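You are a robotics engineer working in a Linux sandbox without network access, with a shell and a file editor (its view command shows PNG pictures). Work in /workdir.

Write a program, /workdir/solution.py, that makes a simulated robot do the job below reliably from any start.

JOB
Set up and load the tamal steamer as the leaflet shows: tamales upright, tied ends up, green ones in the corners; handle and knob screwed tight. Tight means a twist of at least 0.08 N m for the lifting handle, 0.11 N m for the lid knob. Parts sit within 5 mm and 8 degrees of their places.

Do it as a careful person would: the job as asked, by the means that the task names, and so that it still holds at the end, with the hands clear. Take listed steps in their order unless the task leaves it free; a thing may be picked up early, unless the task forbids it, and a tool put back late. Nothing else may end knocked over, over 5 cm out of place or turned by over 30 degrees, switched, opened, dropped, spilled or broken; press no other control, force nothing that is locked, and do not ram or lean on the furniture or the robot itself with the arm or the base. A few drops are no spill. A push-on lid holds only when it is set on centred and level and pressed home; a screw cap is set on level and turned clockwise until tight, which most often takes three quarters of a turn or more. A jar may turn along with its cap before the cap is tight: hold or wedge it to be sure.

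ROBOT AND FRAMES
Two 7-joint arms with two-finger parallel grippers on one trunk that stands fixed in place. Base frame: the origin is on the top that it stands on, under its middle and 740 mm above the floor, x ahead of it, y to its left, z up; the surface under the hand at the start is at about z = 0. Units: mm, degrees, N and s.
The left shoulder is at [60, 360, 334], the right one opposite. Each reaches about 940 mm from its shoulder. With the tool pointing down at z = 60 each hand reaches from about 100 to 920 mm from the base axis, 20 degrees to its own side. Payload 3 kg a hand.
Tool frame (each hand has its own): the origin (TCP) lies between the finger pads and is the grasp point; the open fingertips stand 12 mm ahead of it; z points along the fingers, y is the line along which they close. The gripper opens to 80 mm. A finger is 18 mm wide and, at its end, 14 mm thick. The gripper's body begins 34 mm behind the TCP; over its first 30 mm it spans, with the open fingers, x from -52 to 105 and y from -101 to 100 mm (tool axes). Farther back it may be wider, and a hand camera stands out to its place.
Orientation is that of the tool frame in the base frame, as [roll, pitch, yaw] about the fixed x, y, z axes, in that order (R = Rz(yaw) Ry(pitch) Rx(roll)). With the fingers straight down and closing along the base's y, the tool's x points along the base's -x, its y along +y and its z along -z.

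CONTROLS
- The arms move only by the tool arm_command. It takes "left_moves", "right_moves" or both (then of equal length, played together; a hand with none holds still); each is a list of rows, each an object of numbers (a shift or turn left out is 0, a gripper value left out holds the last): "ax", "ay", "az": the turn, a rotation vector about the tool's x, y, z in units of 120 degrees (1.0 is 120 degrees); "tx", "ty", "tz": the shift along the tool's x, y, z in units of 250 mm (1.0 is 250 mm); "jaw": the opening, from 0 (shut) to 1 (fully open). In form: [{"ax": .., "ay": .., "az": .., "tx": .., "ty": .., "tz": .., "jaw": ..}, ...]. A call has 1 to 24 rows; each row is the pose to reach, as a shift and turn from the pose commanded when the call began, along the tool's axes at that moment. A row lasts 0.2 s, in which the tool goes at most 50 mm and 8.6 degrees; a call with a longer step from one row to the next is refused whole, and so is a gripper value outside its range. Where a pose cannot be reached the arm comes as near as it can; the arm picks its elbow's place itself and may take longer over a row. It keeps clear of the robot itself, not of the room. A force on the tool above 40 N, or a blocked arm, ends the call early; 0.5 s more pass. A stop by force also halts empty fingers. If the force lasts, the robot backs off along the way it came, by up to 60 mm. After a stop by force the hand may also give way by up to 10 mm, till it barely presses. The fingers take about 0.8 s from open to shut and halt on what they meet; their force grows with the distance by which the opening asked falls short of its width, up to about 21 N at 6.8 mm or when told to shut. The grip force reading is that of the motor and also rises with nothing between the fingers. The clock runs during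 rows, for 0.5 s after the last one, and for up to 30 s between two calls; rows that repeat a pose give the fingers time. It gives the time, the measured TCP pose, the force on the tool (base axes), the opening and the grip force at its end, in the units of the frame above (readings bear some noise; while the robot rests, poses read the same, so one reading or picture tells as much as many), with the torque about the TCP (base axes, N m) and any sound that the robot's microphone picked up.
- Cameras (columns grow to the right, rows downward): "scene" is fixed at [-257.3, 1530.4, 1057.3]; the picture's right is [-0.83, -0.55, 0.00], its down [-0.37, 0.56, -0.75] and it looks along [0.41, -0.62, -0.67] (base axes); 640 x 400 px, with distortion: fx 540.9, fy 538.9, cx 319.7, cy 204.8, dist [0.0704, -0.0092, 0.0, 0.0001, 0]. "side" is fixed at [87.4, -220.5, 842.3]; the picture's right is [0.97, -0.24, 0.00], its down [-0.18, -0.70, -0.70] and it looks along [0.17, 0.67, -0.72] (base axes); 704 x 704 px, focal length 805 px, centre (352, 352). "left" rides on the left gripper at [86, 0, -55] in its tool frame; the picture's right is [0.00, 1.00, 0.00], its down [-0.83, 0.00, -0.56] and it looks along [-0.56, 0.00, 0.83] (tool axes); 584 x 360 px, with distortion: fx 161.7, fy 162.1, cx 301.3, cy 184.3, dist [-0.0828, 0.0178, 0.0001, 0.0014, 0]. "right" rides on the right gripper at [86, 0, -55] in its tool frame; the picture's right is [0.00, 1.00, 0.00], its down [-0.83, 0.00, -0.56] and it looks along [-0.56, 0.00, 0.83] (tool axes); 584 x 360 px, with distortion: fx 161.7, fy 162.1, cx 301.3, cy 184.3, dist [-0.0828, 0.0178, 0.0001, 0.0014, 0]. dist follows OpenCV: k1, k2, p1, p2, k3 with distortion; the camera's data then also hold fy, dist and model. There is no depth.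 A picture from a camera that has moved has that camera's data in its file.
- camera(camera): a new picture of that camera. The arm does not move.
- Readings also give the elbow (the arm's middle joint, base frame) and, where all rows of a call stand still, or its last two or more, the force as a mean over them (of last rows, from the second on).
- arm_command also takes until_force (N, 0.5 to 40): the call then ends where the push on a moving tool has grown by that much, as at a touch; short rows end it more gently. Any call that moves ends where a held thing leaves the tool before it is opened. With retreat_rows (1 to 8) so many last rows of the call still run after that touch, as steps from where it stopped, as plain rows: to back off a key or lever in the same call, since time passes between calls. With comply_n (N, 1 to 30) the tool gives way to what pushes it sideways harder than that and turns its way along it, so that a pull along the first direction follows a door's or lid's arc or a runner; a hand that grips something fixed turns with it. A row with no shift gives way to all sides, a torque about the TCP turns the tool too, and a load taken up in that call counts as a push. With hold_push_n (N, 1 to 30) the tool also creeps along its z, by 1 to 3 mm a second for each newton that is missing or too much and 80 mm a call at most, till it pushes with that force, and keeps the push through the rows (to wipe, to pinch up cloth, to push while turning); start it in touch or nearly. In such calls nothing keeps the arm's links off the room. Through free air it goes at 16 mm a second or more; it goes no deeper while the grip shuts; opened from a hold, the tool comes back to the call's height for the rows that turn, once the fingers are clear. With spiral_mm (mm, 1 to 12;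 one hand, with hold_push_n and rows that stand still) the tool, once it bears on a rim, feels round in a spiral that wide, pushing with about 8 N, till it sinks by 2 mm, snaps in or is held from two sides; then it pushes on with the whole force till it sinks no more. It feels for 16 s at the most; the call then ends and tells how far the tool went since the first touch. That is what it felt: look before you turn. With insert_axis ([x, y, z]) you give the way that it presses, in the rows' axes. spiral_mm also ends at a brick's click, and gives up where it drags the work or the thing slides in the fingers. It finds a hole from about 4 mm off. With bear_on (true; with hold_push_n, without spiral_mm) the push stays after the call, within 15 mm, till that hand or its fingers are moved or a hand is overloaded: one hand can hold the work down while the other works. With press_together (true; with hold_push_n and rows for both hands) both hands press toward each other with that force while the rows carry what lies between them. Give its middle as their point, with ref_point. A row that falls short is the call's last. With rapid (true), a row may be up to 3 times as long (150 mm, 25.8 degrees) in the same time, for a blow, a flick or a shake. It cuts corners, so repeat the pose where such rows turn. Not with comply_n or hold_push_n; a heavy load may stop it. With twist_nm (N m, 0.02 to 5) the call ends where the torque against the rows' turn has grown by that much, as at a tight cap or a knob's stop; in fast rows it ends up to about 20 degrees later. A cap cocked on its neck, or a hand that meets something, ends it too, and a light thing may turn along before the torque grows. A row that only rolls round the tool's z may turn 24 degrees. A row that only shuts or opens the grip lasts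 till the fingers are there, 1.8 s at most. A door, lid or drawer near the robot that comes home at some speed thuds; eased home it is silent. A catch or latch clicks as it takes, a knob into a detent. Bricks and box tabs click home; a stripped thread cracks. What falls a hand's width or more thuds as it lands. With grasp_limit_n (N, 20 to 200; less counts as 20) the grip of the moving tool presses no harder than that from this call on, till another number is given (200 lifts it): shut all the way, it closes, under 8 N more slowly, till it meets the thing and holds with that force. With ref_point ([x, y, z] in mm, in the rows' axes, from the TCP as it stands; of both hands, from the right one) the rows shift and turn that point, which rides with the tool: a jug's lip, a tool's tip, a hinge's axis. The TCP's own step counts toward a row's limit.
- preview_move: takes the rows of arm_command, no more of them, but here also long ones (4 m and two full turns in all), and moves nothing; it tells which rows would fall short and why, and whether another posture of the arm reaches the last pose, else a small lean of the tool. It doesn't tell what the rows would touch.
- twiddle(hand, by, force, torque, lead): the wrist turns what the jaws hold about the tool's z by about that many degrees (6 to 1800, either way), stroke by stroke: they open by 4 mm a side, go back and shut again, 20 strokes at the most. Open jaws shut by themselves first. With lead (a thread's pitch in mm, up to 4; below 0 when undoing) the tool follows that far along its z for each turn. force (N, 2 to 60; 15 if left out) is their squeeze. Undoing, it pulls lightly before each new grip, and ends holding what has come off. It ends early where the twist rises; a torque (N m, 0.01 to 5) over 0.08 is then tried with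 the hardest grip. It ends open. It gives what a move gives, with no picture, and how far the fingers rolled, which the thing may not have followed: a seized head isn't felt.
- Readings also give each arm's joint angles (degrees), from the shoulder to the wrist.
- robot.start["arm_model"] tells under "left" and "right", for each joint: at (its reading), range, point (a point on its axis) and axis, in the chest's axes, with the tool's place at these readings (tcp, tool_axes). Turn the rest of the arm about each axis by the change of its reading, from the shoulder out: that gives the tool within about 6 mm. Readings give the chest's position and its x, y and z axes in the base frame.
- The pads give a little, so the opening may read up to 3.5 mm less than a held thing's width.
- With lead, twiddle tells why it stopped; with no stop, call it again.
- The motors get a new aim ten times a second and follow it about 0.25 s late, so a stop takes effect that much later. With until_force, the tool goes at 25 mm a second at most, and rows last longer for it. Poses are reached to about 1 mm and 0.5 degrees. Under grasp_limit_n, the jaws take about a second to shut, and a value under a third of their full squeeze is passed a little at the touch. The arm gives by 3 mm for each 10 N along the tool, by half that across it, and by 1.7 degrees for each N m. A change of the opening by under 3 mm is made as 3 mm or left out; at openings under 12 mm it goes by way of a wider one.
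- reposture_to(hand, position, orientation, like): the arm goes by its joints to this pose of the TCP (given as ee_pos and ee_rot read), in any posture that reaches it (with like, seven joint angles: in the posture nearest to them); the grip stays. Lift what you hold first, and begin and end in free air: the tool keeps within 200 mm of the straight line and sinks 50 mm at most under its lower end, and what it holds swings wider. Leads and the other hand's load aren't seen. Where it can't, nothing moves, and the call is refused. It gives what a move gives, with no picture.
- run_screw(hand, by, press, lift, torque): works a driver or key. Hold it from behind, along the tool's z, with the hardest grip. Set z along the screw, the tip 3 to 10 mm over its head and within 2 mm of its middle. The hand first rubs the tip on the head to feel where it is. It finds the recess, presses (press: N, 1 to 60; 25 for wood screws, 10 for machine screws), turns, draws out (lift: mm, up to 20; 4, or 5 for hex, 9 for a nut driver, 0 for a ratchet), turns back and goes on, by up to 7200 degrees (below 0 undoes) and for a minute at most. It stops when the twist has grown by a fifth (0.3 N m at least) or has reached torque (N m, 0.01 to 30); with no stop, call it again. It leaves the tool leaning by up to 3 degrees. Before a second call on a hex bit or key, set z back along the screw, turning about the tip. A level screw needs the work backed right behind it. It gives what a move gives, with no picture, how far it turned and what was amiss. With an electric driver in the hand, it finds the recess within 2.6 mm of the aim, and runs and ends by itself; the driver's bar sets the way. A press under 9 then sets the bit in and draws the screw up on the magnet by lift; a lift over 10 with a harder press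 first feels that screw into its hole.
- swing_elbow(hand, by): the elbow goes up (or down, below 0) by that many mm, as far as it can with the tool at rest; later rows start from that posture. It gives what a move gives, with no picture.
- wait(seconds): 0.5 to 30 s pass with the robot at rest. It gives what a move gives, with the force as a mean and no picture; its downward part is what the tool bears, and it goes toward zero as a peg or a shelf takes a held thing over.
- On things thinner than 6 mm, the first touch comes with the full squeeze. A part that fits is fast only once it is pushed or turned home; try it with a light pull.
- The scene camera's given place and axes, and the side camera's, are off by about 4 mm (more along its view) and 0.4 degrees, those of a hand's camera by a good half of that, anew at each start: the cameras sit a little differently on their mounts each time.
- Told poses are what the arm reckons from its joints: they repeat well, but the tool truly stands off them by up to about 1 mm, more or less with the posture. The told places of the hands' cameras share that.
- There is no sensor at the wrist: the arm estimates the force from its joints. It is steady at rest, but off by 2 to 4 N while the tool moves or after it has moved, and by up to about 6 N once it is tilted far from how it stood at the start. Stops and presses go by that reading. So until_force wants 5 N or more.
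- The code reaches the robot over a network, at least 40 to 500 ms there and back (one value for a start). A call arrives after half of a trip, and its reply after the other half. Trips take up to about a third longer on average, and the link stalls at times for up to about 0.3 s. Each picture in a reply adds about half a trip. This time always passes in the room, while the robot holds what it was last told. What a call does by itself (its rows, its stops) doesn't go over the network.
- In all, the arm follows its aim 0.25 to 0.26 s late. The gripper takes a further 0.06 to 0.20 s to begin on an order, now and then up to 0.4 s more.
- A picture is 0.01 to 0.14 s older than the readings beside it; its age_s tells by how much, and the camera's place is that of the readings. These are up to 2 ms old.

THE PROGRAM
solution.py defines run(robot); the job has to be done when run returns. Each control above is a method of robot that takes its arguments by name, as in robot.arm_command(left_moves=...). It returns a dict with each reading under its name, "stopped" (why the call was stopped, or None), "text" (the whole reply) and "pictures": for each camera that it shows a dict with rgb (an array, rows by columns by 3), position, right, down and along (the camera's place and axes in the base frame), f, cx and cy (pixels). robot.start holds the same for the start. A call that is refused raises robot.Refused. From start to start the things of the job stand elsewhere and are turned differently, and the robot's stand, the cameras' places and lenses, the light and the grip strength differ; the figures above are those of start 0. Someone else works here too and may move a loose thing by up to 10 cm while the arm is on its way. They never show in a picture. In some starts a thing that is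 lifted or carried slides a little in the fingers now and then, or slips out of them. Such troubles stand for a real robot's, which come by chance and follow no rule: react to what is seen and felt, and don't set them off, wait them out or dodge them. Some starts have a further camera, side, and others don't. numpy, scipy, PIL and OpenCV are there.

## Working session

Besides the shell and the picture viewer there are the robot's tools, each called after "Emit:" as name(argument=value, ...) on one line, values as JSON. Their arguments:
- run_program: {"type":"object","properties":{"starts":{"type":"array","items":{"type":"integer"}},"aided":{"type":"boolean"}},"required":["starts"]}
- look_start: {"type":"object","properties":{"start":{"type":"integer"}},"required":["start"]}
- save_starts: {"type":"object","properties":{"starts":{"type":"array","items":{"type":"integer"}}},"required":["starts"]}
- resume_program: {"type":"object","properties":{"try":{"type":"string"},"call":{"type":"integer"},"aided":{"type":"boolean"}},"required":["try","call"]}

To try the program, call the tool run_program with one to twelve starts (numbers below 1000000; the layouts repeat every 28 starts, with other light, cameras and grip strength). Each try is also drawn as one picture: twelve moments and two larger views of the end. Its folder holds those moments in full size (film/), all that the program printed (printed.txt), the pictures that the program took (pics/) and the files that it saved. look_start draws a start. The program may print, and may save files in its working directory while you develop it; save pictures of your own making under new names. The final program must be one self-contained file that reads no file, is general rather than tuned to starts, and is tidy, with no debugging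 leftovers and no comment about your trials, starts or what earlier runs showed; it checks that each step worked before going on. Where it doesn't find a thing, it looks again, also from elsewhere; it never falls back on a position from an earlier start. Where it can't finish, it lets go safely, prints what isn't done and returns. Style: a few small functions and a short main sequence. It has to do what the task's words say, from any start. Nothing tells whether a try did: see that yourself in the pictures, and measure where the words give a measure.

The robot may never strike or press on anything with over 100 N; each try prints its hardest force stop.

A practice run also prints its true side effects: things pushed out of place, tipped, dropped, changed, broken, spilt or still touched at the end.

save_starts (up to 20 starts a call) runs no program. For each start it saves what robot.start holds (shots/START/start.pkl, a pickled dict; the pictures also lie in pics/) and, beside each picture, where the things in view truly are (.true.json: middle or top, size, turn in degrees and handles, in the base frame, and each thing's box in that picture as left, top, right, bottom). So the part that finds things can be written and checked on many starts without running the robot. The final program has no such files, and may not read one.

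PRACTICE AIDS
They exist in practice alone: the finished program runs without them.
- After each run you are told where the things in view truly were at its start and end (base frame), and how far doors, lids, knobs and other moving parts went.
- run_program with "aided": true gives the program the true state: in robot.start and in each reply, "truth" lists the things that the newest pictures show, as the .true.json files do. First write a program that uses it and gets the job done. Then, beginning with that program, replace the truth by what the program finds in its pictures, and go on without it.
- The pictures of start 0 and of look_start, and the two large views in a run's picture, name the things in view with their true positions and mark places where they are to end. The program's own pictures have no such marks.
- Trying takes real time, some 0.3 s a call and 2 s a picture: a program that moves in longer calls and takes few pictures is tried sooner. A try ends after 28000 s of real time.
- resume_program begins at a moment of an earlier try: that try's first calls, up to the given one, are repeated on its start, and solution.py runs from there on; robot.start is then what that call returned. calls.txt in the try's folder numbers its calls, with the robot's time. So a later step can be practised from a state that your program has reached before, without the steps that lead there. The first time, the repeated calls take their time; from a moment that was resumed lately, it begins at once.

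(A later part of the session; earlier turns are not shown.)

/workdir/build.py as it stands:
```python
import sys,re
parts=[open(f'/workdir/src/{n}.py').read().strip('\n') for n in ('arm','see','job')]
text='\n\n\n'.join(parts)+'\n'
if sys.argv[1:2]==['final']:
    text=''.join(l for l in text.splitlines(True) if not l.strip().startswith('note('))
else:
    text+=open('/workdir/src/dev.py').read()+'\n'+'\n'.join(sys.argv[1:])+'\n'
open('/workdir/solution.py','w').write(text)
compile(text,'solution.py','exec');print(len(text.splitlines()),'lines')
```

```bash
cd /workdir && sed -n 1,390p src/job.py
```

```text
# Finding, fetching and fitting

VANTAGES = [((330, 800, 400), -90), ((480, 260, 360), 0), ((290, 680, 340), 0), ((330, 280, 380), 0), ((430, 560, 400), 0),
            ((420, 880, 400), 0)]
CORNERS = [(190, 700), (200, 920), (450, 930), (560, 680), (330, 300)]
WAYS = [(0, 30), (0, 35), (0, 40), (0, 45), (0, 25), (0, 10), (0, 0), (180, 0), (180, 15), (180, 30), (180, 45)]
AROUND = sorted(product((0, -2, 2, -4, 4, -6, 6), (0, -1.5, 1.5)), key=lambda shift: np.hypot(shift[0] / 2, shift[1]))


def relief(site, others=()):
    """The heights of what is known to stand on the table, a little widened, on a grid of millimetres."""
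    things = [(ROOM, np.zeros(3)), (POT_ROOM, site.pot), (LEAFLET, site.leaflet), (STAND, site.stand), (LID_SOLIDS, site.lid),
              (SOCKET, site.socket), (BOARD_ROOM, site.board), *others,
              *[([divider(silver).body], pose) for (silver, _), pose in site.dividers.items()]]
    solids = [placed(solid, pose) for model, pose in things if pose is not None for solid in model]
    heights = np.zeros((1800, 1800), np.float32)
    for solid in sorted(solids, key=lambda solid: solid[:, 2].max()):
        cv2.fillConvexPoly(heights, cv2.convexHull(np.int32(solid[:, :2].round()) + 500), float(solid[:, 2].max()))
    return cv2.dilate(heights, np.ones((7, 7)))


def buried(heights, points):
    x, y = np.clip(np.int32(points[:, :2]) + 500, 0, 1799).T
    return points[:, 2] < heights[y, x]


def has_room(heights, pos, attitude, opening, fold=320):
    """Whether the hand can stand there, within reach, clear of the arm itself and of what is on the table."""
    axes, finger = tool_axes(*attitude), FINGER_CORE + [0, opening / 2, 0]
    if not fold < np.linalg.norm(pos - 213 * axes[:, 2] - SHOULDER) < 770 or abs(attitude[0] - bearing(pos) + 45) > 150:
        return False
    return not any(buried(heights, pos + part @ axes.T).any() for part in (finger, finger * [1, -1, 1], HAND))


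def seek(arm, finder, level, first):
    for camera, yaw in VANTAGES[first:] + VANTAGES[:first]:
        pose = finder(arm.look_down(camera, yaw), at(camera, level), 330)
        if pose is not None:
            return pose
    raise Trouble("it is nowhere to be seen")


def close_in(arm, finder, pose, hover, jaw=80, above=210):
    """Looks from the hovering pose, or from beside it, until the thing stays where it was last seen."""
    asides = [(0, 0, 0), (0, -25, 15), (-20, 20, 35)]
    for _ in range(6):
        pos, *attitude = hover(pose)
        arm.travel(pos + asides[0], *attitude, jaw=jaw, above=above)
        found = finder(arm.look(), pose, 110)
        note("close", found)
        if found is None:
            asides.pop(0)
        elif apart(found, pose) < 5:
            return found
        else:
            pose = found
        if not asides:
            break
    raise Trouble("it was lost from sight")


def take(arm, pos, width, yaw, lean=0.0, room=20):
    arm.jaws(width + room)
    arm.travel(pos + 22 * UP, yaw, lean)
    arm.reach_round(pos)
    if not max(0.45 * width, width - 3.5) < arm.jaws(0) < width + 3.5:
        raise Trouble("the grip missed")
    arm.hold()
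    arm.strength = arm.read("grip_force")


def seat(arm, pos, yaw, clear, slack, shifts=((0, 0),), lean=0.0, step=3):
    """Lowers what is held from `clear` above pos; where it catches, it tries again a little aside."""
    for along, across in shifts:
        aim = pos + along * heading(yaw) + across * heading(yaw + 90)
        arm.travel(aim + clear * UP, yaw, lean)
        arm.lower(aim, step, force=6)
        if arm.goal[2] < pos[2] + slack:
            return
        arm.rise(pos[2] + clear)
    raise Trouble("it does not go into its place")


def inspect(arm, site):
    """Looks down on the pot, each try from another side, and notes where it stands now."""
    view = arm.look_down(at(site.pot, 270 if site.lid is None else 330) + 15 * heading(90 + 100 * site.tries), 90)
    pot = find_pot(view, site.pot, 110) if site.lid is None else None
    note("pot", pot)
    site.pot = site.pot if pot is None else pot
    return view


def twist_felt(arm, **options):
    """The mean torque about the tool while it turns clockwise by small steps."""
    readings = []
    for _ in range(6):
        arm.send([{"az": 2 / 120}, {"az": 4 / 120}], **options)
        readings.append(arm.read("torque")[2])
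    return np.mean(readings)


def stroke(arm, centre, yaw, width, feel):
    """Grips, turns clockwise under a light press and lets go. With feel, it gives the torque that stopped the turn."""
    arm.travel(centre, yaw, jaw=width + 10, above=centre[2])
    if abs(arm.jaws(0) - width) > 3.5:
        raise Trouble("the grip missed")
    stopped = arm.send([{"az": 15 * k / 120} for k in range(1, 16)], hold_push_n=12, twist_nm=0.25 if feel else 0.4)
    torque = twist_felt(arm, hold_push_n=12) if feel and stopped else 0.0
    arm.send([{"tz": -3.5 / 250}])
    arm.release()
    torque -= twist_felt(arm) if feel and stopped else 0.0
    arm.adopt(yaw - 140)
    note("stroke", stopped, torque, arm.goal, arm.yaw)
    arm.move(centre, yaw, 0, 0)
    return torque


def thread_on(arm, stud, width):
    """Feels the stud's top with the rim of what is held, lowers the bore over it and gives the first turn."""
    yaw = bearing(stud) + 90
    arm.travel(stud + 5.5 * heading(yaw + 90) + 14 * UP, yaw)
    arm.lower(at(arm.goal, stud[2]), step=2, force=6)
    top = at(stud, arm.goal[2])
    arm.rise(top[2] + 6)
    seat(arm, top - 11 * UP, yaw, 17, 7.8, AROUND, step=2)
    stroke(arm, arm.goal, yaw, width, False)


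def recover(arm):
    """Puts what is still held back where it was taken from, lets go and rises."""
    if arm.taken_at:
        pos, yaw, lean, *_ = arm.taken_at
        with suppress(Trouble):
            arm.travel(pos + 60 * UP, yaw, lean, above=235)
            seat(arm, pos + UP, yaw, 30, 10, AROUND[:5], lean)
        if arm.taken_at and arm.goal[2] > pos[2] + 11:
            arm.lower(at(arm.goal, pos[2]))
    arm.release()
    arm.rise(235)


# Things that fell

def vacant(site, stray, poses):
    """Which of these poses lie neither on the leaflet, nor where a divider is known to stand, nor in a pot too narrow."""
    upright = abs(np.cos(np.radians(poses[:, 5]))) < 0.35
    taken = [upright & (np.linalg.norm(poses[:, :3] - pose[:3], axis=1) < 25) for pose in site.dividers.values()]
    if site.leaflet is not None:
        taken.append((poses[:, 0] > site.leaflet[0] - 15 + 0.6 * poses[:, 2]) & (poses[:, 1] > site.leaflet[1]))
    taken.append((apart(poses.T, site.pot) < 70) & (poses[:, 2] < 85) & (stray is STRAY_LID))
    return ~np.any(taken, 0)


def look_round(arm, site, stray, near):
    """Takes pictures from all round a place. Gives how well the thing shows in them, and its pose."""
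    heights, views, yaws = relief(site), [], (0, -90) if near[0] < 470 and near[1] < 850 else (-90, -150)
    for offset in [*circle(110, 270, 7), 240 * UP]:
        cameras = [(at(near, 0) + offset + 35 * heading(yaw), yaw) for yaw in yaws]
        usable = [(camera, yaw) for camera, yaw in cameras if has_room(heights, overhead(camera, yaw)[0], (yaw, OVERHEAD), 80)]
        with suppress(Trouble):
            views += [arm.look_down(camera, yaw, above=170) for camera, yaw in usable[:1]]
    pose, score = find_stray(views, stray, near, site.pot, partial(vacant, site, stray)) if views else (near, 0)
    note("stray", pose, score, len(views))
    return score / stray.enough, pose


def locate(arm, site, stray, places):
    """Searches one place after another until the thing shows well, or else settles for a fair likeness."""
    sightings = []
    for near in places:
        score, pose = look_round(arm, site, stray, near)
        if score > 0.6 and apart(pose, near) > 60:
            score, pose = look_round(arm, site, stray, pose)
        if score > 1:
            return pose
        sightings += [(score, pose)] * int(score > 0.75)
    if not sightings:
        raise Trouble("it is nowhere to be seen")
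    return max(sightings, key=lambda sighting: sighting[0])[1]


def ways_to_pick(heights, stray, pose):
    """Poses and openings in which the fingers close about squarely on a thing that lies anyhow, the plainest first."""
    attitudes = np.array(list(product(bearing(pose) + np.arange(-189, 100, 6), (-20, -10, 0, 15, 30, 45), range(-45, 46, 9))))
    axes, body, options = tool_axes(*attitudes.T), placed(stray.body, pose), []
    for point, across, width, slack in stray.grips:
        way = turn("ZYX", pose[3:])[:, across] @ axes
        askew = abs(np.degrees(np.arccos(np.minimum(abs(way[:, 1]), 1))) - 90 * stray.turned)
        costs = 60 * askew / slack + slack + abs(attitudes[:, 1:]).sum(1) / 2 + abs(point[0]) / 3 + 200 * stray.turned * way[:, 2]
        for k, depth, room in product(np.flatnonzero(askew < slack), (0, 7, 11), (22, 12)):
            pos = placed(np.array(point), pose) - (depth - width / 2 * abs(way[k, 2]) * (not stray.turned)) * axes[k, :, 2]
            options.append((costs[k] + 2 * depth - room, k, pos, width + room))
    for _, k, pos, opening in sorted(options, key=lambda option: option[0]):
        x, y, z = abs(((body - pos) @ axes[k] - [0, 0, 14]).clip(None, [500, 500, 0])).T
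        touched = (x < 12) & (y > opening / 2 - 2) & (z > 0) | (x < 120) & (y < 105) & (z > 40)
        if not touched.any() and all(has_room(heights, pos - back * axes[k, :, 2], attitudes[k], opening) for back in (0, 20, 45)):
            yield pos, attitudes[k], opening


def ways_out(heights, stray, pose):
    """The points to press on, and the least obstructed shifts, first those after which it can be picked up."""
    body = placed(stray.body, pose)
    shifts = [length * heading(pose[3] + angle) for length in (50, 85) for angle in range(0, 360, 30)]
    shifts.sort(key=lambda shift: sum(buried(heights, body + share * shift + 8 * UP).mean() for share in (0.3, 0.6, 1)))
    points = [placed(np.array(point), pose) + 13 * UP for point, *_ in sorted(stray.grips, key=lambda grip: np.linalg.norm(grip[0]))]
    return points, sorted(shifts[:8], key=lambda shift: not any(ways_to_pick(heights, stray, pose + np.r_[shift, 0, 0, 0])))


def way_to_drag(heights, pose, points, shifts):
    """Where and how the shut fingertips press on a thing, and the first of the shifts for which the hand has room."""
    attitudes = product(wrap(pose[3] + np.arange(0, 360, 15), bearing(pose) - 45), (0, 15, 30, 45), (0, 15, -15, 30, -30))
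    presses = [(pos, attitude) for attitude in sorted(attitudes, key=lambda way: np.hypot(*way[1:])) for pos in points
               if has_room(heights, pos, attitude, 0)]
    for shift, (pos, attitude) in product(shifts, presses):
        if all(has_room(heights, pos + share * shift, attitude, 0) for share in (1, 0.6, 0.3)):
            return pos, attitude, shift
    return None


def drag(arm, pos, attitude, shift, press=10):
    arm.travel(pos + 28 * UP, *attitude, jaw=0)
    arm.lower(pos - 15 * UP, step=3, force=6)
    rows = [arm.row(arm.pos + share * shift, arm.rot) for share in np.linspace(-0.1, 1, 24).clip(0)]
    arm.send(rows, hold_push_n=press, insert_axis=(-arm.rot[2]).tolist())
    arm.send([arm.row(arm.pos + 8 * UP, arm.rot)])
    arm.adopt()
    arm.rise(150)


def way_to_lay(heights, stray, spot, held, axis, yaw):
    """The tool's pose in which the held points stand on the spot, or else lie there, a turned part with its head to the robot."""
    def unrest(attitude):
        axes = tool_axes(*attitude)
        slant, away = np.degrees(np.arccos(axes[2] @ axis)), axes[0] @ axis
        return round(slant - 100 if slant < stray.topple else abs(slant - 80) + 9 * away if stray.turned else np.ptp(held @ axes[2]))

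    yaws = (-25, -55, 0, -180) if stray.turned else wrap(yaw + np.array([0, 30, -30]), -110, 180)
    for attitude in sorted(product(yaws, range(-51, 46, 3), [0] if stray.turned else range(-30, 31, 10)), key=unrest):
        points = held @ tool_axes(*attitude).T
        pos = at(spot - points.mean(0), 2 - points[:, 2].min())
        if has_room(heights, pos + 4 * UP, attitude, 80):
            return pos, attitude
    raise Trouble("there is no room to lay it down")


def lay_aside(arm, heights, stray, pose, spot, pos, attitude, opening):
    """Picks a thing up that way and puts it on the spot."""
    axes, yaw = tool_axes(*attitude), attitude[0] - pose[3]
    place, posture = way_to_lay(heights, stray, spot, (placed(stray.body, pose) - pos) @ axes, turn("ZYX", pose[3:])[:, 2] @ axes, yaw)
    note("lay", place, np.array(posture))
    arm.travel(pos - 45 * axes[:, 2], *attitude, jaw=opening)
    arm.lower(pos + 2 * axes[:, 2], step=3, force=6)
    if arm.jaws(0, limit=30) > 1:
        arm.taken_at = (place, *posture)
        arm.move(at(arm.goal, pos[2] + 60), step=6)
        arm.travel(place + 30 * UP, *posture, above=290)
        arm.lower(place - 10 * UP, step=3, force=6)
    arm.release(22)
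    arm.move(arm.goal - 30 * arm.rot[:, 2])
    arm.rise(150)


def bare_spot(arm, site):
    if site.spot is None:
        find_loose(arm, site, green)
    return site.spot + [55, 0, 0]


def retrieve(arm, site, stray, ready):
    """Brings a thing that fell to the bare spot, as often as it takes for it to be ready. Gives its pose."""
    spot = bare_spot(arm, site)
    places = [place for place in (arm.let_go, (site.pot + site.stand) / 2, site.stand, site.pot, spot, *CORNERS) if place is not None]
    before = SHOULDER
    for _ in range(7):
        pose = locate(arm, site, stray, places)
        if placed(stray.body, pose)[:, 2].min() < 6 and ready(pose, apart(pose, spot) < 80):
            return pose
        others = [(thing.solids, other) for thing in (LID, KNOB) for other in find_all(arm.view, thing, at(pose, 0), 220)]
        heights = relief(site, [(solids, other) for solids, other in others if apart(other, pose) > 25 + 40 * (stray is STRAY_LID)])
        stuck = apart(pose, before) < 15 and apart(pose, spot) > 80
        way, before = None if stuck else next(ways_to_pick(heights, stray, pose), None), SHOULDER if stuck else pose
        note("pick", *(way or ()))
        way_out = None if way else way_to_drag(heights, pose, *ways_out(heights, stray, pose))
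        if not way and not way_out:
            raise Trouble("the hand has no room where it lies")
        try:
            drag(arm, *way_out) if way is None else lay_aside(arm, heights, stray, pose, spot, *way)
        except Trouble as trouble:
            print(f"Trouble with what fell: {trouble}.")
            recover(arm)
        places.insert(0, arm.goal if way is None or apart(arm.goal, spot) > 150 else spot)
    raise Trouble("it could not be picked up")


def find_upright(arm, site, finder, stray, vantage):
    """Where a turned part stands. After a failed try it may have fallen, and is then first stood up."""
    if site.tries in (2, 4) or site.tries == 1 and stray is not STRAY_LID:
        return at(retrieve(arm, site, stray, lambda pose, on_spot: tilt(pose) < (45 if on_spot else 2 * stray.topple - 6)), 0)
    return seek(arm, finder, 0, vantage)


def park(helper):
    helper.travel(np.array([420.0, -360.0, 380.0]), above=380)


def hand_over(arm, site, silver):
    """The right hand takes a fallen divider by its long edges and holds it upright, for the left to take by its top."""
    pose = retrieve(arm, site, divider(silver), lambda pose, on_spot: on_spot and pose[2] < 8 and abs(wrap(pose[3] - 85, 0, 180)) > 21)
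    yaw = wrap(pose[3] + 180 * (silver != (abs(wrap(pose[5])) < 90)), 85)
    helper, meeting = site.helper, np.array([500.0, 100.0, 270.0])
    arm.travel(at(site.pot, 390), above=390)
    try:
        helper.travel(at(pose, 30) - 40 * heading(yaw), yaw, jaw=74, above=270)
        helper.lower(at(helper.goal, 8), step=2, force=6)
        if abs(helper.jaws(0, limit=30) - 53) > 3:
            raise Trouble("the grip missed")
        helper.hold()
        helper.travel(meeting, above=270)
        helper.move(bank=90)
        arm.move(meeting + [76, 10, 120])
        take(arm, meeting + [76, 10, 32.5], 2.6, 0, room=12)
        helper.release(14)
        helper.move(meeting - [0, 80, 0])
    finally:
        if helper.taken_at:
            arm.jaws(30)
            arm.travel(at(site.pot, 390), above=390)
        recover(helper)
        park(helper)


# Rack, handle and dividers

def calibrate(arm, site):
    """Measures the table's colour and the camera's true place on the hand, with the rack's holes as a pattern."""
    rack = close_in(arm, rack_pose, seek(arm, rack_pose, RACK_TOP, 0), lambda pose: (at(pose, 105), -90))
    views = []
    for pose in [(at(rack, 105), -90), (at(rack, 105), 90), (at(rack, 105), 0), overhead(at(rack, 215), 0)]:
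        arm.travel(*pose, above=105)
        views.append(arm.look())
    sightings = [find_rack(view, rack, 30) for view in views]
    mount, miss = solve_mount(views, sightings) if all(sightings) else (None, np.inf)
    note("mount", mount, miss)
    if miss > 0.25:
        raise Trouble("the pictures of the rack do not agree")
    arm.mount, arm.table = mount, table_colour(views[-1])
    site.pot = seek(arm, find_pot, 0, 2)
    site.leaflet = find_leaflet(arm.look_down(at(site.pot, 330) - [0, 120, 0], 90), site.pot[:3] + [220, -150, 0], 160)
    note("leaflet", site.leaflet)
    site.stand = close_in(arm, find_stand, seek(arm, find_stand, 0, 0), lambda pose: overhead(at(pose, 250), 0))
    site.dividers = {key: upright(divider_slot(site, *key)) for key in product((True, False), (-1, 1))}


def place_rack(arm, site):
    rack = close_in(arm, rack_pose, seek(arm, rack_pose, RACK_TOP, 0), lambda pose: (at(pose, 100), 0), 40)
    take(arm, at(rack, 55), 5.2, 0)
    site.bare = rack
    seat(arm, at(site.pot, 66), 0, 100, 12, AROUND, step=5)
    arm.release(16)


def rack_seated(view, site):
    site.rack = rack_pose(view, at(site.pot, RACK_SEAT), 12)
    note("rack", site.rack)
    return site.rack is not None and apart(site.rack, site.pot) < 14


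def start_handle(arm, site):
    handle = find_upright(arm, site, find_handle, STRAY_HANDLE, 0)
    handle = close_in(arm, find_handle, handle, lambda pose: (at(pose, 115), bearing(pose) + 20), 50)
    site.socket = handle if site.socket is None else site.socket
    take(arm, at(handle, 68), 23.3, arm.yaw)
    thread_on(arm, at(site.rack, 120), 23.3)


def handle_started(view, site):
    """The handle's head hides the rack's hub and is much darker than the rack round it."""
    if not rack_seated(view, site):
        return False
    head, rack = (np.median(view.values(view.g, at(site.rack, z) + circle(radius, 0))) for radius, z in [(7, 118), (35, RACK_SEAT)])
    note("head", head / rack)
    return head < 0.45 * rack


def tighten_handle(arm, site):
    """The handle is tight when it drags the rack round although that is pressed onto the pot's floor."""
    centre, yaw = at(site.rack, 112), bearing(site.rack) + 90
    arm.travel(centre, yaw, jaw=40)
    for _ in range(8):
        stroke(arm, centre, yaw, 23.3, False)
```

```bash
cd /workdir && sed -n 390,780p src/job.py; cat src/dev.py
```

```text
        stroke(arm, centre, yaw, 23.3, False)
        rack = rack_pose(arm.look(), site.rack, 12)
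        note("rack", rack)
        if rack is not None:
            site.rack, turned = rack, abs(wrap(rack[3] - site.rack[3], 0, 180))
            if turned > 25:
                site.home.add("handle")
                return


def centre_rack(arm, site):
    if apart(site.rack, site.pot) > 1.5:
        take(arm, at(site.rack, 112), 23.3, wrap(np.degrees(np.arctan2(*(site.pot - site.rack)[1::-1])) + 90, bearing(site.pot), 180))
        arm.move(at(site.pot, 113), step=2)
        arm.release()


def rack_centred(view, site):
    return handle_started(view, site) and apart(site.rack, site.pot) < 2.5


def take_divider(arm, site, silver, side):
    """Takes it by its top edge, from the stand or from where it fell. Gives how far from its middle it is held."""
    site.dividers.pop((silver, side), None)
    slot = divider_slot(site, silver, side)
    edge = find_top_edge(arm.look_down(at(slot, 218), slot[3]), slot, silver)
    note("plate", edge)
    if edge is None:
        hand_over(arm, site, silver)
        arm.taken_at = (at(slot, 66) + 36 * heading(slot[3]), slot[3], 0)
        return 36
    gap = {station: apart(edge[:3] + station * heading(edge[3]), site.pot) for station in (36, 58, -58)}
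    station = 36 if gap[36] > 140 else max(gap, key=gap.get)
    take(arm, at(edge, 66) + station * heading(edge[3]), 2.6, edge[3], room=10)
    return station


def place_divider(arm, site, silver, side):
    station, place = take_divider(arm, site, silver, side), divider_place(site, silver, side)
    seat(arm, at(place, 84.5) + abs(station) * heading(place[3]), place[3] - 180 * (station < 0), 88, 12, AROUND, step=4)
    arm.release(7)
    site.dividers[silver, side] = upright(place)


def upright(edge):
    return np.r_[edge - [0, 0, 27, 0], 0, 90]


def divider_slot(site, silver, side):
    return np.r_[placed(np.array([0, 17 * side - 68 * silver, 60.0]), site.stand), site.stand[3]]


def divider_place(site, silver, side):
    yaw = site.pot[3] + 90 * silver
    return np.r_[at(site.pot, 78.4) + side * 23.5 * heading(yaw + 90), yaw]


def divider_seated(view, site, silver, side):
    """Both ends of its top edge show as a bright or red line against the pot's wall, where they belong."""
    feature, shares = view.g if silver else view.r - view.g, []
    for end in [(-70, -50), (50, 70)]:
        strip = view.values(feature, placed(box(end, (-6, 6), (0, 0), 1.01).reshape(13, -1, 3), divider_place(site, silver, side)))
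        shares.append(np.mean(strip[4:9].max(0) - np.maximum(strip[0], strip[-1]) > 0.04))
    note("ridge", np.array(shares))
    return min(shares) > 0.6


# Tamales

def tuft(pose):
    """The grasp point at the tied end, high enough for the fingertips to clear what the tamal lies on."""
    point = placed(np.array([41.0, 0, 0]), pose)
    return at(point, max(point[2] + 2, 17 + BOARD * (point[2] > 22)))


def way_to_grip(heights, pose):
    """The tool's yaw and lean for a tamal's tuft: an upright one as it was put down, a lying one best from beyond."""
    ways = [(flip + angle, 30) for angle in (0, 90, 45, -45) for flip in (0, 180)] if stands(pose) else WAYS
    ways = [(wrap(pose[3] + angle, bearing(pose) - 45), lean) for angle, lean in ways]
    return next((way for way in ways if has_room(heights, tuft(pose), way, 38)), None)


def swing(arm, heights, pose, end, side):
    """One fingertip pushes an end of a lying tamal away from that side. Tells whether the hand had room for it."""
    yaws = bearing(pose) - 45 + np.arange(-140, 141, 5)
    for z, fold, gap, lean, yaw, finger in product((12, 17), (320, 304), (45, 35, 29), (30, 38, 45, 15, 0), yaws, (47, -47)):
        start, stop = (placed(np.array([along * end, across * side, z]), pose[:4]) - finger * heading(yaw + 90)
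                       for along, across in [(42, gap), (28, -18)])
        if all(has_room(level, pos, (yaw, lean), 80, fold) for level, pos in zip(heights, (start, stop))):
            arm.travel(start + 40 * UP, yaw, lean, jaw=80, above=150)
            arm.lower(start)
            arm.move(stop, step=5, until_force=10)
            arm.move(arm.goal + 0.1 * (start - stop))
            arm.rise(150)
            return True
    return False


def draw_out(arm, heights, pose, shift):
    """The shut fingertips draw a lying tamal lengthways by its back. Tells whether the hand had room for it."""
    way = way_to_drag(heights, pose, [placed(np.array([along, 0, 28]), pose) for along in (-8, -20, -30, 5)], [shift])
    if way:
        drag(arm, *way, press=6)
    return bool(way)


def make_room(arm, site, pose, others):
    """Moves a tamal that can't be gripped as it lies to where it can, or else toward the free board."""
    before, after = relief(site, [(TAMAL_ROOM, pose), *others]), relief(site, others)
    options = [(np.r_[20 * end * (heading(pose[3] - 38 * end * side) - heading(pose[3])), -38 * end * side],
                partial(swing, arm, (before, after), pose, end, side)) for end, side in product((1, -1), repeat=2)]
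    options += [(np.r_[length * heading(pose[3]), 0], partial(draw_out, arm, after, pose, length * heading(pose[3])))
                for length in (50, -50, 85, -85)]

    def blocked(change):
        return buried(after, placed(box((-42, 42), (-7, 7), (-6, -6), 7), pose[:4] + change)).mean()

    def cost(option):
        result = pose + np.r_[option[0], 0, 0]
        repeats = sum(apart(result, other) < 8 and abs(wrap(result[3] - other[3])) < 10 for other in site.aimed)
        return repeats, apart(tuft(result), site.row) * (way_to_grip(after, result) is None)

    for change, act in sorted(options, key=cost):
        note("make room", change, *cost([change]))
        if max(blocked(change / 2), blocked(change)) < blocked(0) + 0.06 and act():
            return site.aimed.append(pose[:4] + change)
    raise Trouble("the hand has no room at the tamal")


def pinch(arm, pose, yaw, lean, colour):
    """Takes a tamal by its tuft. A banana leaf bears only about half of the grip's force, so its width is felt out."""
    arm.travel(tuft(pose) + 25 * UP, yaw, lean, jaw=38, above=140)
    arm.reach_round(tuft(pose), slack=8)
    squeeze, width = max(2.15, 72 / arm.strength), 20 if colour is green else 16
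    for _ in range(3):
        opening, width = width - squeeze, arm.jaws(width - squeeze, limit=20)
        note("pinch", opening, width, arm.read("grip_force"))
        if opening + 0.6 < width < 25 and arm.read("grip_force") > 6:
            return arm.hold()
        arm.jaws(28)
    raise Trouble("the grip missed")


def stand_up(arm, site, pose, colour):
    """Stands the tamal in the fingers on the bare spot. After an awkward grip it is only laid where the first one lay."""
    arm.move(at(arm.goal, 118), step=15)
    if arm.lean < 25 or abs(wrap(arm.yaw - pose[3])) > 90:
        arm.move(at(site.lane, 118), wrap(arm.yaw - pose[3] + site.lane[3], -100))
        arm.lower(at(tuft(site.lane), 33), step=8)
    else:
        arm.move(at(site.spot, 118), -90)
        arm.move(lean=-30)
        arm.move(lean=max(plumb_lean(arm.look(), colour), -56))
        note("plumb", arm.lean)
        arm.move(at(site.spot, 100))
        arm.lower(at(site.spot, 88), step=2, force=6)
    arm.release(20)
    arm.rise(140)


def loose_tamales(view, near, half, colour, site):
    return [pose for pose in find_tamales(view, near, half, colour) if apart(pose, site.pot) > 110] or None


def choose_spot(site, row):
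    """A bare spot beyond the end of the row of tamales, where the hand keeps clear of the leaflet."""
    site.row, site.lane = np.median(row, 0), min(row, key=lambda pose: pose[1])
    site.spot = np.array([max(site.row[0] + 115, 525), site.lane[1] - 75, 0])
    if site.leaflet is not None:
        site.spot[1] = min(site.spot[1], site.leaflet[1] - 165)


def survey(arm, site, pose, colour):
    """A tamal's exact pose from two pictures, and the other tamales around it."""
    def hover(pose):
        x, y = pose[:2]
        return (np.array([np.clip(x + 40, 300, max(500, x + 20)), y, 140]), 0, 30) if x < 545 else (np.array([min(x, 640), y - 40, 140]), -90, 30)

    def nearest(view, near, half):
        return min(loose_tamales(view, near, half, colour, site) or [], key=partial(apart, near), default=None)

    pose, first = close_in(arm, nearest, pose, hover, above=140), arm.view
    arm.move(arm.goal - 70 * heading(arm.yaw + 90))
    pose = refine_tamal([first, arm.look()], pose)
    note("survey", pose)
    others = [other for kind in (green, corn) for other in find_tamales(first, pose, 120, kind)]
    return pose, [(TAMAL_ROOM, other) for other in others if apart(other, pose) > 25]


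def find_loose(arm, site, colour):
    """The loose tamales of that colour. Notes where the board lies now."""
    found = seek(arm, partial(loose_tamales, colour=colour, site=site), BOARD, 1)
    if site.spot is None:
        choose_spot(site, found)
    board = find_board(arm.view, site.row)
    site.board = site.board if board is None else board
    return found


def next_tamal(arm, site, colour):
    """The loose tamal nearest to the spot; one that was gone for in vain waits till later, unless it is in the way."""
    def rank(pose):
        return sum(apart(pose, other) < 40 for other in site.tried) // 2 * (apart(pose, site.spot) > 80), apart(pose, site.spot)

    pose = min(find_loose(arm, site, colour), key=rank)
    site.tried.append(pose)
    return pose


def take_upright_tamal(arm, site, colour):
    """Ends with a tamal of that colour hanging in the fingers; a lying one is first stood up."""
    pose = None
    for _ in range(10):
        if pose is None:
            pose = next_tamal(arm, site, colour)
        pose, others = survey(arm, site, pose, colour)
        way = way_to_grip(relief(site, others), pose)
        note("way", way, len(others))
        if way is None:
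            make_room(arm, site, pose, others)
            continue
        pinch(arm, pose, *way, colour)
        if stands(pose):
            return
        stand_up(arm, site, pose, colour)
        pose = arm.goal - [40, 0, 0]
    raise Trouble("no tamal could be stood up")


def load_tamal(arm, site, colour, cell, axis):
    take_upright_tamal(arm, site, colour)
    place = placed(np.array([*cell, RACK_SEAT + 91.5]), site.pot)
    yaw = wrap(site.pot[3] + axis, bearing(place), 180)
    arm.move(at(arm.goal, 150), step=15)
    arm.move(at(site.pot, 150) + (at(arm.goal, 0) - at(site.pot, 0)) * min(1, 190 / apart(arm.goal, site.pot)))
    arm.travel(at(place, 228), yaw, 30, above=228)
    seat(arm, place, yaw, 112, 20, AROUND[:9], 30, step=5)
    arm.release(10)


def tamal_loaded(view, site, colour, cell, axis):
    top = placed(circle(6, RACK_SEAT + 96) + [*cell, 0], site.pot)
    note("tuft", view.values(colour(view), top).mean())
    return view.values(colour(view), top).mean() > 0.5


# Lid and knob

def feel_lid(arm, lid):
    """The lid's place, with its height as the shut fingertips feel it on the stud."""
    arm.travel(at(lid, LID_SEAT + 105))
    arm.jaws(0)
    arm.lower(at(lid, LID_SEAT + 72), step=2, force=6)
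    note("felt", arm.goal[2] - 80.3)
    return at(lid, arm.goal[2] - 80.3)


def take_lid(arm, lid):
    lid = close_in(arm, find_lid, lid, lambda pose: (pose[:3] + 125 * UP, 0), 60)
    take(arm, (feel_lid(arm, lid) if lid[2] > 0 else lid[:3]) + 71.5 * UP, 5.2, 0)


def offer_lid(arm, site, lid, shift):
    """The fit is close, so the pot and the held lid are measured from the same distance. Tells whether the lid went in."""
    site.pot = close_in(arm, find_pot, site.pot, lambda pose: (at(pose, 172), 0))
    take_lid(arm, lid)
    site.lid_rest = arm.taken_at
    arm.rise(210)
    pos, rot = arm.measured()
    middle = np.r_[pos + 71.5 * rot[:, 2], 0]
    offset = fit([arm.look()], dim, LID_SOLIDS, middle, reaches=(5, 3, 2))[0] - middle
    aim = at(site.pot, 160) - 0.6 * offset[:3] + LID_TRIM + shift
    arm.travel(aim + 30 * UP)
    for height in (14, 12.5, 11.5):
        arm.move(aim + height * UP, 0, 0, 0, step=4)
        arm.adopt()
        note("over", offset[:2], arm.goal - aim)
    arm.lower(aim, step=2, force=6)
    note("offered", arm.goal - aim)
    return arm.goal[2] < aim[2] + 4


def place_lid(arm, site):
    """A lid that catches on the rim tips in the fingers, so it is levelled on the table before it is offered again."""
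    if site.lid is not None:
        take_lid(arm, site.lid)
        arm.taken_at, site.lid = site.lid_rest, None
        recover(arm)
    lid = find_upright(arm, site, find_lid, STRAY_LID, 0)
    for k in range(7):
        if offer_lid(arm, site, lid, np.sqrt(0.4 * k) * heading(137 * k + 60 * site.tries)):
            arm.release(16)
            site.lid = at(site.pot, LID_SEAT)
            if abs(feel_lid(arm, site.lid)[2] - LID_SEAT) < 2.7:
                site.home.add("lid")
            return
        lid = at(site.lid_rest[0], 0)
        recover(arm)
    raise Trouble("it does not go into its place")


def lid_seated(view, site):
    site.lid = find_lid(view, at(site.pot, LID_SEAT), 30)
    note("lid", site.lid)
    return site.lid is not None and "lid" in site.home


def take_knob(arm, site, knob):
    """Takes it from above where there is room for that, and else with the wrist tipped away from the arm."""
    heights, ways = relief(site), [(bearing(knob) + angle, lean) for lean in (0, 25) for angle in (20, -10, 50, -40, 80, -70, -100)]
    way = next((way for way in ways if has_room(heights, at(knob, 24), way, 70)), ways[7])
    knob = close_in(arm, find_knob, knob, lambda pose: (at(pose, 80), *way), 70)
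    take(arm, at(knob, 24), 32.5, *way)


def start_knob(arm, site):
    take_knob(arm, site, find_upright(arm, site, find_knob, STRAY_KNOB, 2))
    if arm.lean > 10:
        seat(arm, at(site.bare, 24), bearing(site.bare) + 20, 25, 12, lean=arm.lean)
        arm.release(16)
        take_knob(arm, site, at(site.bare, 0))
    thread_on(arm, at(site.lid, 182), 32.5)


def knob_started(view, site):
    site.lid = fit([view], dim, LID_SOLIDS, site.lid)[0]
    site.knob = next(iter(find_all(view, FITTED_KNOB, at(site.lid, LID_SEAT + 59), 20)), None)
    note("knob", site.knob)
    return site.knob is not None and apart(site.knob, site.lid) < 5


def tighten_knob(arm, site):
    centre, yaw = at(site.knob, 173.5), bearing(site.knob) + 90
    arm.travel(centre, yaw, jaw=50)
    if any(stroke(arm, centre, yaw, 32.5, True) > 0.16 for _ in range(8)):
        site.home.add("knob")


# The sequence

def step(name, act, check, **details):
    return name, partial(act, **details), partial(check, **details)


STEPS = [step("finding the pot", calibrate, lambda view, site: True),
         step("the rack", place_rack, rack_seated),
         step("the lifting handle", start_handle, handle_started),
         step("tightening the handle", tighten_handle, lambda view, site: handle_started(view, site) and "handle" in site.home),
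         step("centring the rack", centre_rack, rack_centred),
         *[step(f"a {name} divider", place_divider, divider_seated, silver=name == "silver", side=side)
           for name in ("silver", "red") for side in (-1, 1)],
         *[step("a green tamal", load_tamal, tamal_loaded, colour=green, cell=(x, y), axis=0) for y in (45.5, -45.5) for x in (-45.5, 45.5)],
         *[step("a corn tamal", load_tamal, tamal_loaded, colour=corn, cell=48 * heading(axis)[:2], axis=axis) for axis in (180, 90, -90, 0)],
         step("the lid", place_lid, lid_seated),
         step("the knob", start_knob, knob_started),
         step("tightening the knob", tighten_knob, lambda view, site: knob_started(view, site) and "knob" in site.home)]


def attempt(arm, site, name, act, check):
    """Does a step and looks whether it worked, up to six times."""
    for site.tries in range(6):
        try:
            try:
                act(arm, site)
            except Exception as trouble:
                print(f"Trouble with {name}: {trouble}.")
                note(traceback.format_exc()[-110:] * (not isinstance(trouble, Trouble)))
                recover(arm)
            if site.dividers is not None and check(inspect(arm, site), site):
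                return True
        except Exception as trouble:
            print(f"Trouble after {name}: {trouble}.")
    return False


def run(robot):
    arm = Arm(robot, "left")
    site = SimpleNamespace(helper=Arm(robot, "right"), pot=None, leaflet=None, socket=None, stand=None, spot=None, lid=None,
                           board=None, dividers=None, tried=[], aimed=[], home=set())
    park(site.helper)
    for number, details in enumerate(STEPS):
        if not attempt(arm, site, *details):
            print("Not done:", ", ".join(name for name, *_ in STEPS[number:]))
            return
    print("The steamer is set up and loaded.")


# ---- development hook ----
import pickle, traceback
_LOG = []
_T = open("trace.txt", "w")
_ARM = []


def note(*items):
    def f(x):
        if isinstance(x, (np.ndarray, float, np.floating)):
            return str(np.round(x, 2).tolist())
        return str(x)[:110]
    print("   #", *map(f, items), file=_T, flush=True)


_look, _send, _attempt, _run = Arm.look, Arm.send, attempt, run


def _dev_look(self):
    r = self.robot.camera(camera=self.side)
    c = r["pictures"][self.side]
    ok, jpg = cv2.imencode(".png", np.asarray(c["rgb"]))
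    _LOG.append(dict(tag=traceback.extract_stack()[-2].name, step=_ARM[-1] if _ARM else "", pic={k: v for k, v in c.items() if k != "rgb"}, png=jpg, truth=r.get("truth"),
                     pos=self.read("ee_pos"), rot=self.read("ee_rot"), width=self.read("gripper_width"), mount=self.mount, table=self.table))
    print("   look", len(_LOG) - 1, file=_T, flush=True)
    self.view = View(c, self.measured(), self.read("gripper_width"), self.mount, self.table)
    return self.view


def _dev_send(self, rows, **options):
    try:
        return _send(self, rows, **options)
    finally:
        r = self.reply
        extra = [l[:110] for l in r["text"].split("\n") if l.strip() and not l.startswith(("left", "right", "chest", "clock", "stops so far"))]
        names = "<".join([f.name for f in traceback.extract_stack()[-2:-7:-1] if f.name not in ("move", "attempt", "run", "rise")][:2])
        j = lambda v: ",".join(map(str, v))
        print(f"{r['clock']:.0f} {self.side[0]} {names} n{len(rows)}", j(self.read("ee_pos")), f"y{wrap(self.read('ee_rot')[2]+180):.0f} l{-self.read('ee_rot')[1]:.0f}", "F", j(self.read("force")), "T", self.read("torque")[2],
              "w", self.read("gripper_width"), self.read("grip_force"), "q", j([round(q) for q in self.read("joint angles")]), *extra, file=_T, flush=True)


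def attempt(arm, site, name, act, check):
    _ARM.append(name)
    print("==", name, {k: getattr(v, "__name__", v) for k, v in act.keywords.items()}, file=_T, flush=True)
    return _attempt(arm, site, name, act, check)


_print = print


def print(*a, **k):
    _print(*a, **k)
    if "file" not in k:
        _print("!!", *a, file=_T, flush=True)
        pickle.dump(_LOG, open("log.pkl", "wb"))


def run(robot):
    try:
        _run(robot)
    finally:
        pickle.dump(_LOG, open("log.pkl", "wb"))


Arm.look, Arm.send = _dev_look, _dev_send
```

```bash
cd /workdir && rm -rf src_075 && cp -r src src_075 && python3 build.py && cat sm.sh ev.sh tw.sh && cat lg.py && cat o1.py
```

```text
1609 lines
#!/bin/bash
# sm.sh RUN : troubles with context
for d in /workdir/runs/$(printf %03d $1)_start*; do echo "--- $(basename $d)"; grep -B${2:-1} '^!! [TN][ro]' $d/trace.txt | grep -v "^--" | sed 's/the commanded pose.*//; s/(left hand)//; s/the force on the tool changed by as much as was asked/touch/' | cut -c1-190; grep "passed its limit" $d/trace.txt | cut -c1-110; done
#!/bin/bash
# ev.sh RUN : recovery events
for d in /workdir/runs/$(printf %03d $1)_start${2:-*}; do echo "--- $(basename $d)"; grep -E '^!! [TNF]|# (stray|pick|lay)|leant|passed its limit' $d/trace.txt | sed 's/\.[0-9]*\([],]\)/\1/g' | cut -c1-${W:-130}; done
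#!/bin/bash
# tw.sh RUN_START 'awk condition on step counter n / line' : very compact trace
f=$(ls -d /workdir/runs/$(printf %03d ${1%_*})_start${1#*_})/trace.txt
awk -v a=$2 -v b=$3 '/^[0-9]/{t=$1} t>=a && t<=b' $f | grep -v -E "twist_felt|^   # $" | sed 's/the commanded pose.*//; s/(left hand)//; s/the force on the tool changed by as much as was asked/touch/; s/stopped in row/@/; s/ T [-0-9.]*//; s/<[a-z_]*//; s/\([0-9]\)\.[0-9]*\([],]\)/\1\2/g' | if [ -z "$Q" ]; then sed 's/ q [-0-9,]*//' | grep -v " travel "; else cat; fi | cut -c1-${W:-130}
import pickle,glob,numpy as np,cv2,sys
exec(open('/workdir/src/arm.py').read());exec(open('/workdir/src/see.py').read())
note=print
exec(open('/workdir/src/job.py').read())
from mont import mont
np.set_printoptions(suppress=True,precision=2,linewidth=200)
def log(run,s=None):
    d=glob.glob(f'/workdir/runs/{int(run):03d}_start{"*" if s is None else s}')[0];return pickle.load(open(d+'/log.pkl','rb'))
def V(e):
    p=dict(e['pic']);p['rgb']=cv2.imdecode(e['png'],1)
    return View(p,(np.array(e['pos'],float),turn('xyz',e['rot'])),e['width'],e['mount'],e['table'])
def img(v,scale=1.5): return cv2.resize(np.ascontiguousarray(v.picture['rgb'][:,:,::-1]),None,fx=scale,fy=scale,interpolation=cv2.INTER_CUBIC)
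def tr(e,n): return sorted([t for t in e['truth'] if n in t['name']],key=lambda t:t['centre'][1])
def rect(v,c,half,pitch):
    ch=[v.plan(np.float32(np.asarray(v.picture['rgb'])[:,:,k]),np.array(c,float),half,pitch)[0] for k in (2,1,0)]
    return np.uint8(np.clip(np.dstack(ch),0,255))
def draw(v,solids,pose,scale=3,pad=25,crop=True):
    im=img(v,scale);p,n=outline(v,solids,pose);px=v.project(placed(p,pose))
    for q in px[::2]: cv2.circle(im,tuple(np.int32(np.round((q+.5)*scale-.5))),1,(0,255,255),-1)
    if crop and len(px):
        lo=np.maximum(px.min(0)-pad,0)*scale;hi=(px.max(0)+pad)*scale
        im=im[int(lo[1]):int(hi[1]),int(lo[0]):int(hi[0])]
    return im
if __name__=='__main__':
    run,s=sys.argv[1].split('_');L=log(run,s);ks=[int(k) for k in sys.argv[2:]]
    mont([img(V(L[k]),1.5 if len(ks)<3 else 1) for k in ks],'v/a.png',1 if len(ks)<3 else 2)
from lg import *
import re
ims=[]
for s in range(1,7):
    t=open(f'runs/074_start{s}/trace.txt').read();L=log(74,s)
    for m in re.finditer(r'(\d+ l \S+ n\d+ (\S+) .*)\n!! Trouble with a (\w+) tamal: (let go on purpose|it slipped)(?:.*\n)*?   look (\d+)',t):
        e=L[int(m[5])];v=V(e);pot=np.array([x for x in e['truth'] if 'pot' in x['name']][0]['centre'])
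        T=[x for x in e['truth'] if 'tamal' in x['name'] and 'pot' not in x['name'] and apart(x['centre'],pot)<170 and abs(x['centre'][2]-28)>1]
        print(s,m[5],m[3],m[4][:6],np.round(np.array(eval(m[2]))-at(pot,0)),[np.round(np.array(x['centre'])-at(pot,0)).astype(int).tolist() for x in T])
        ims.append(cv2.resize(rect(v,at(pot,98),140,0.8),None,fx=1,fy=1))
print(T[0])
mont(ims,'v/a.png',4)
```

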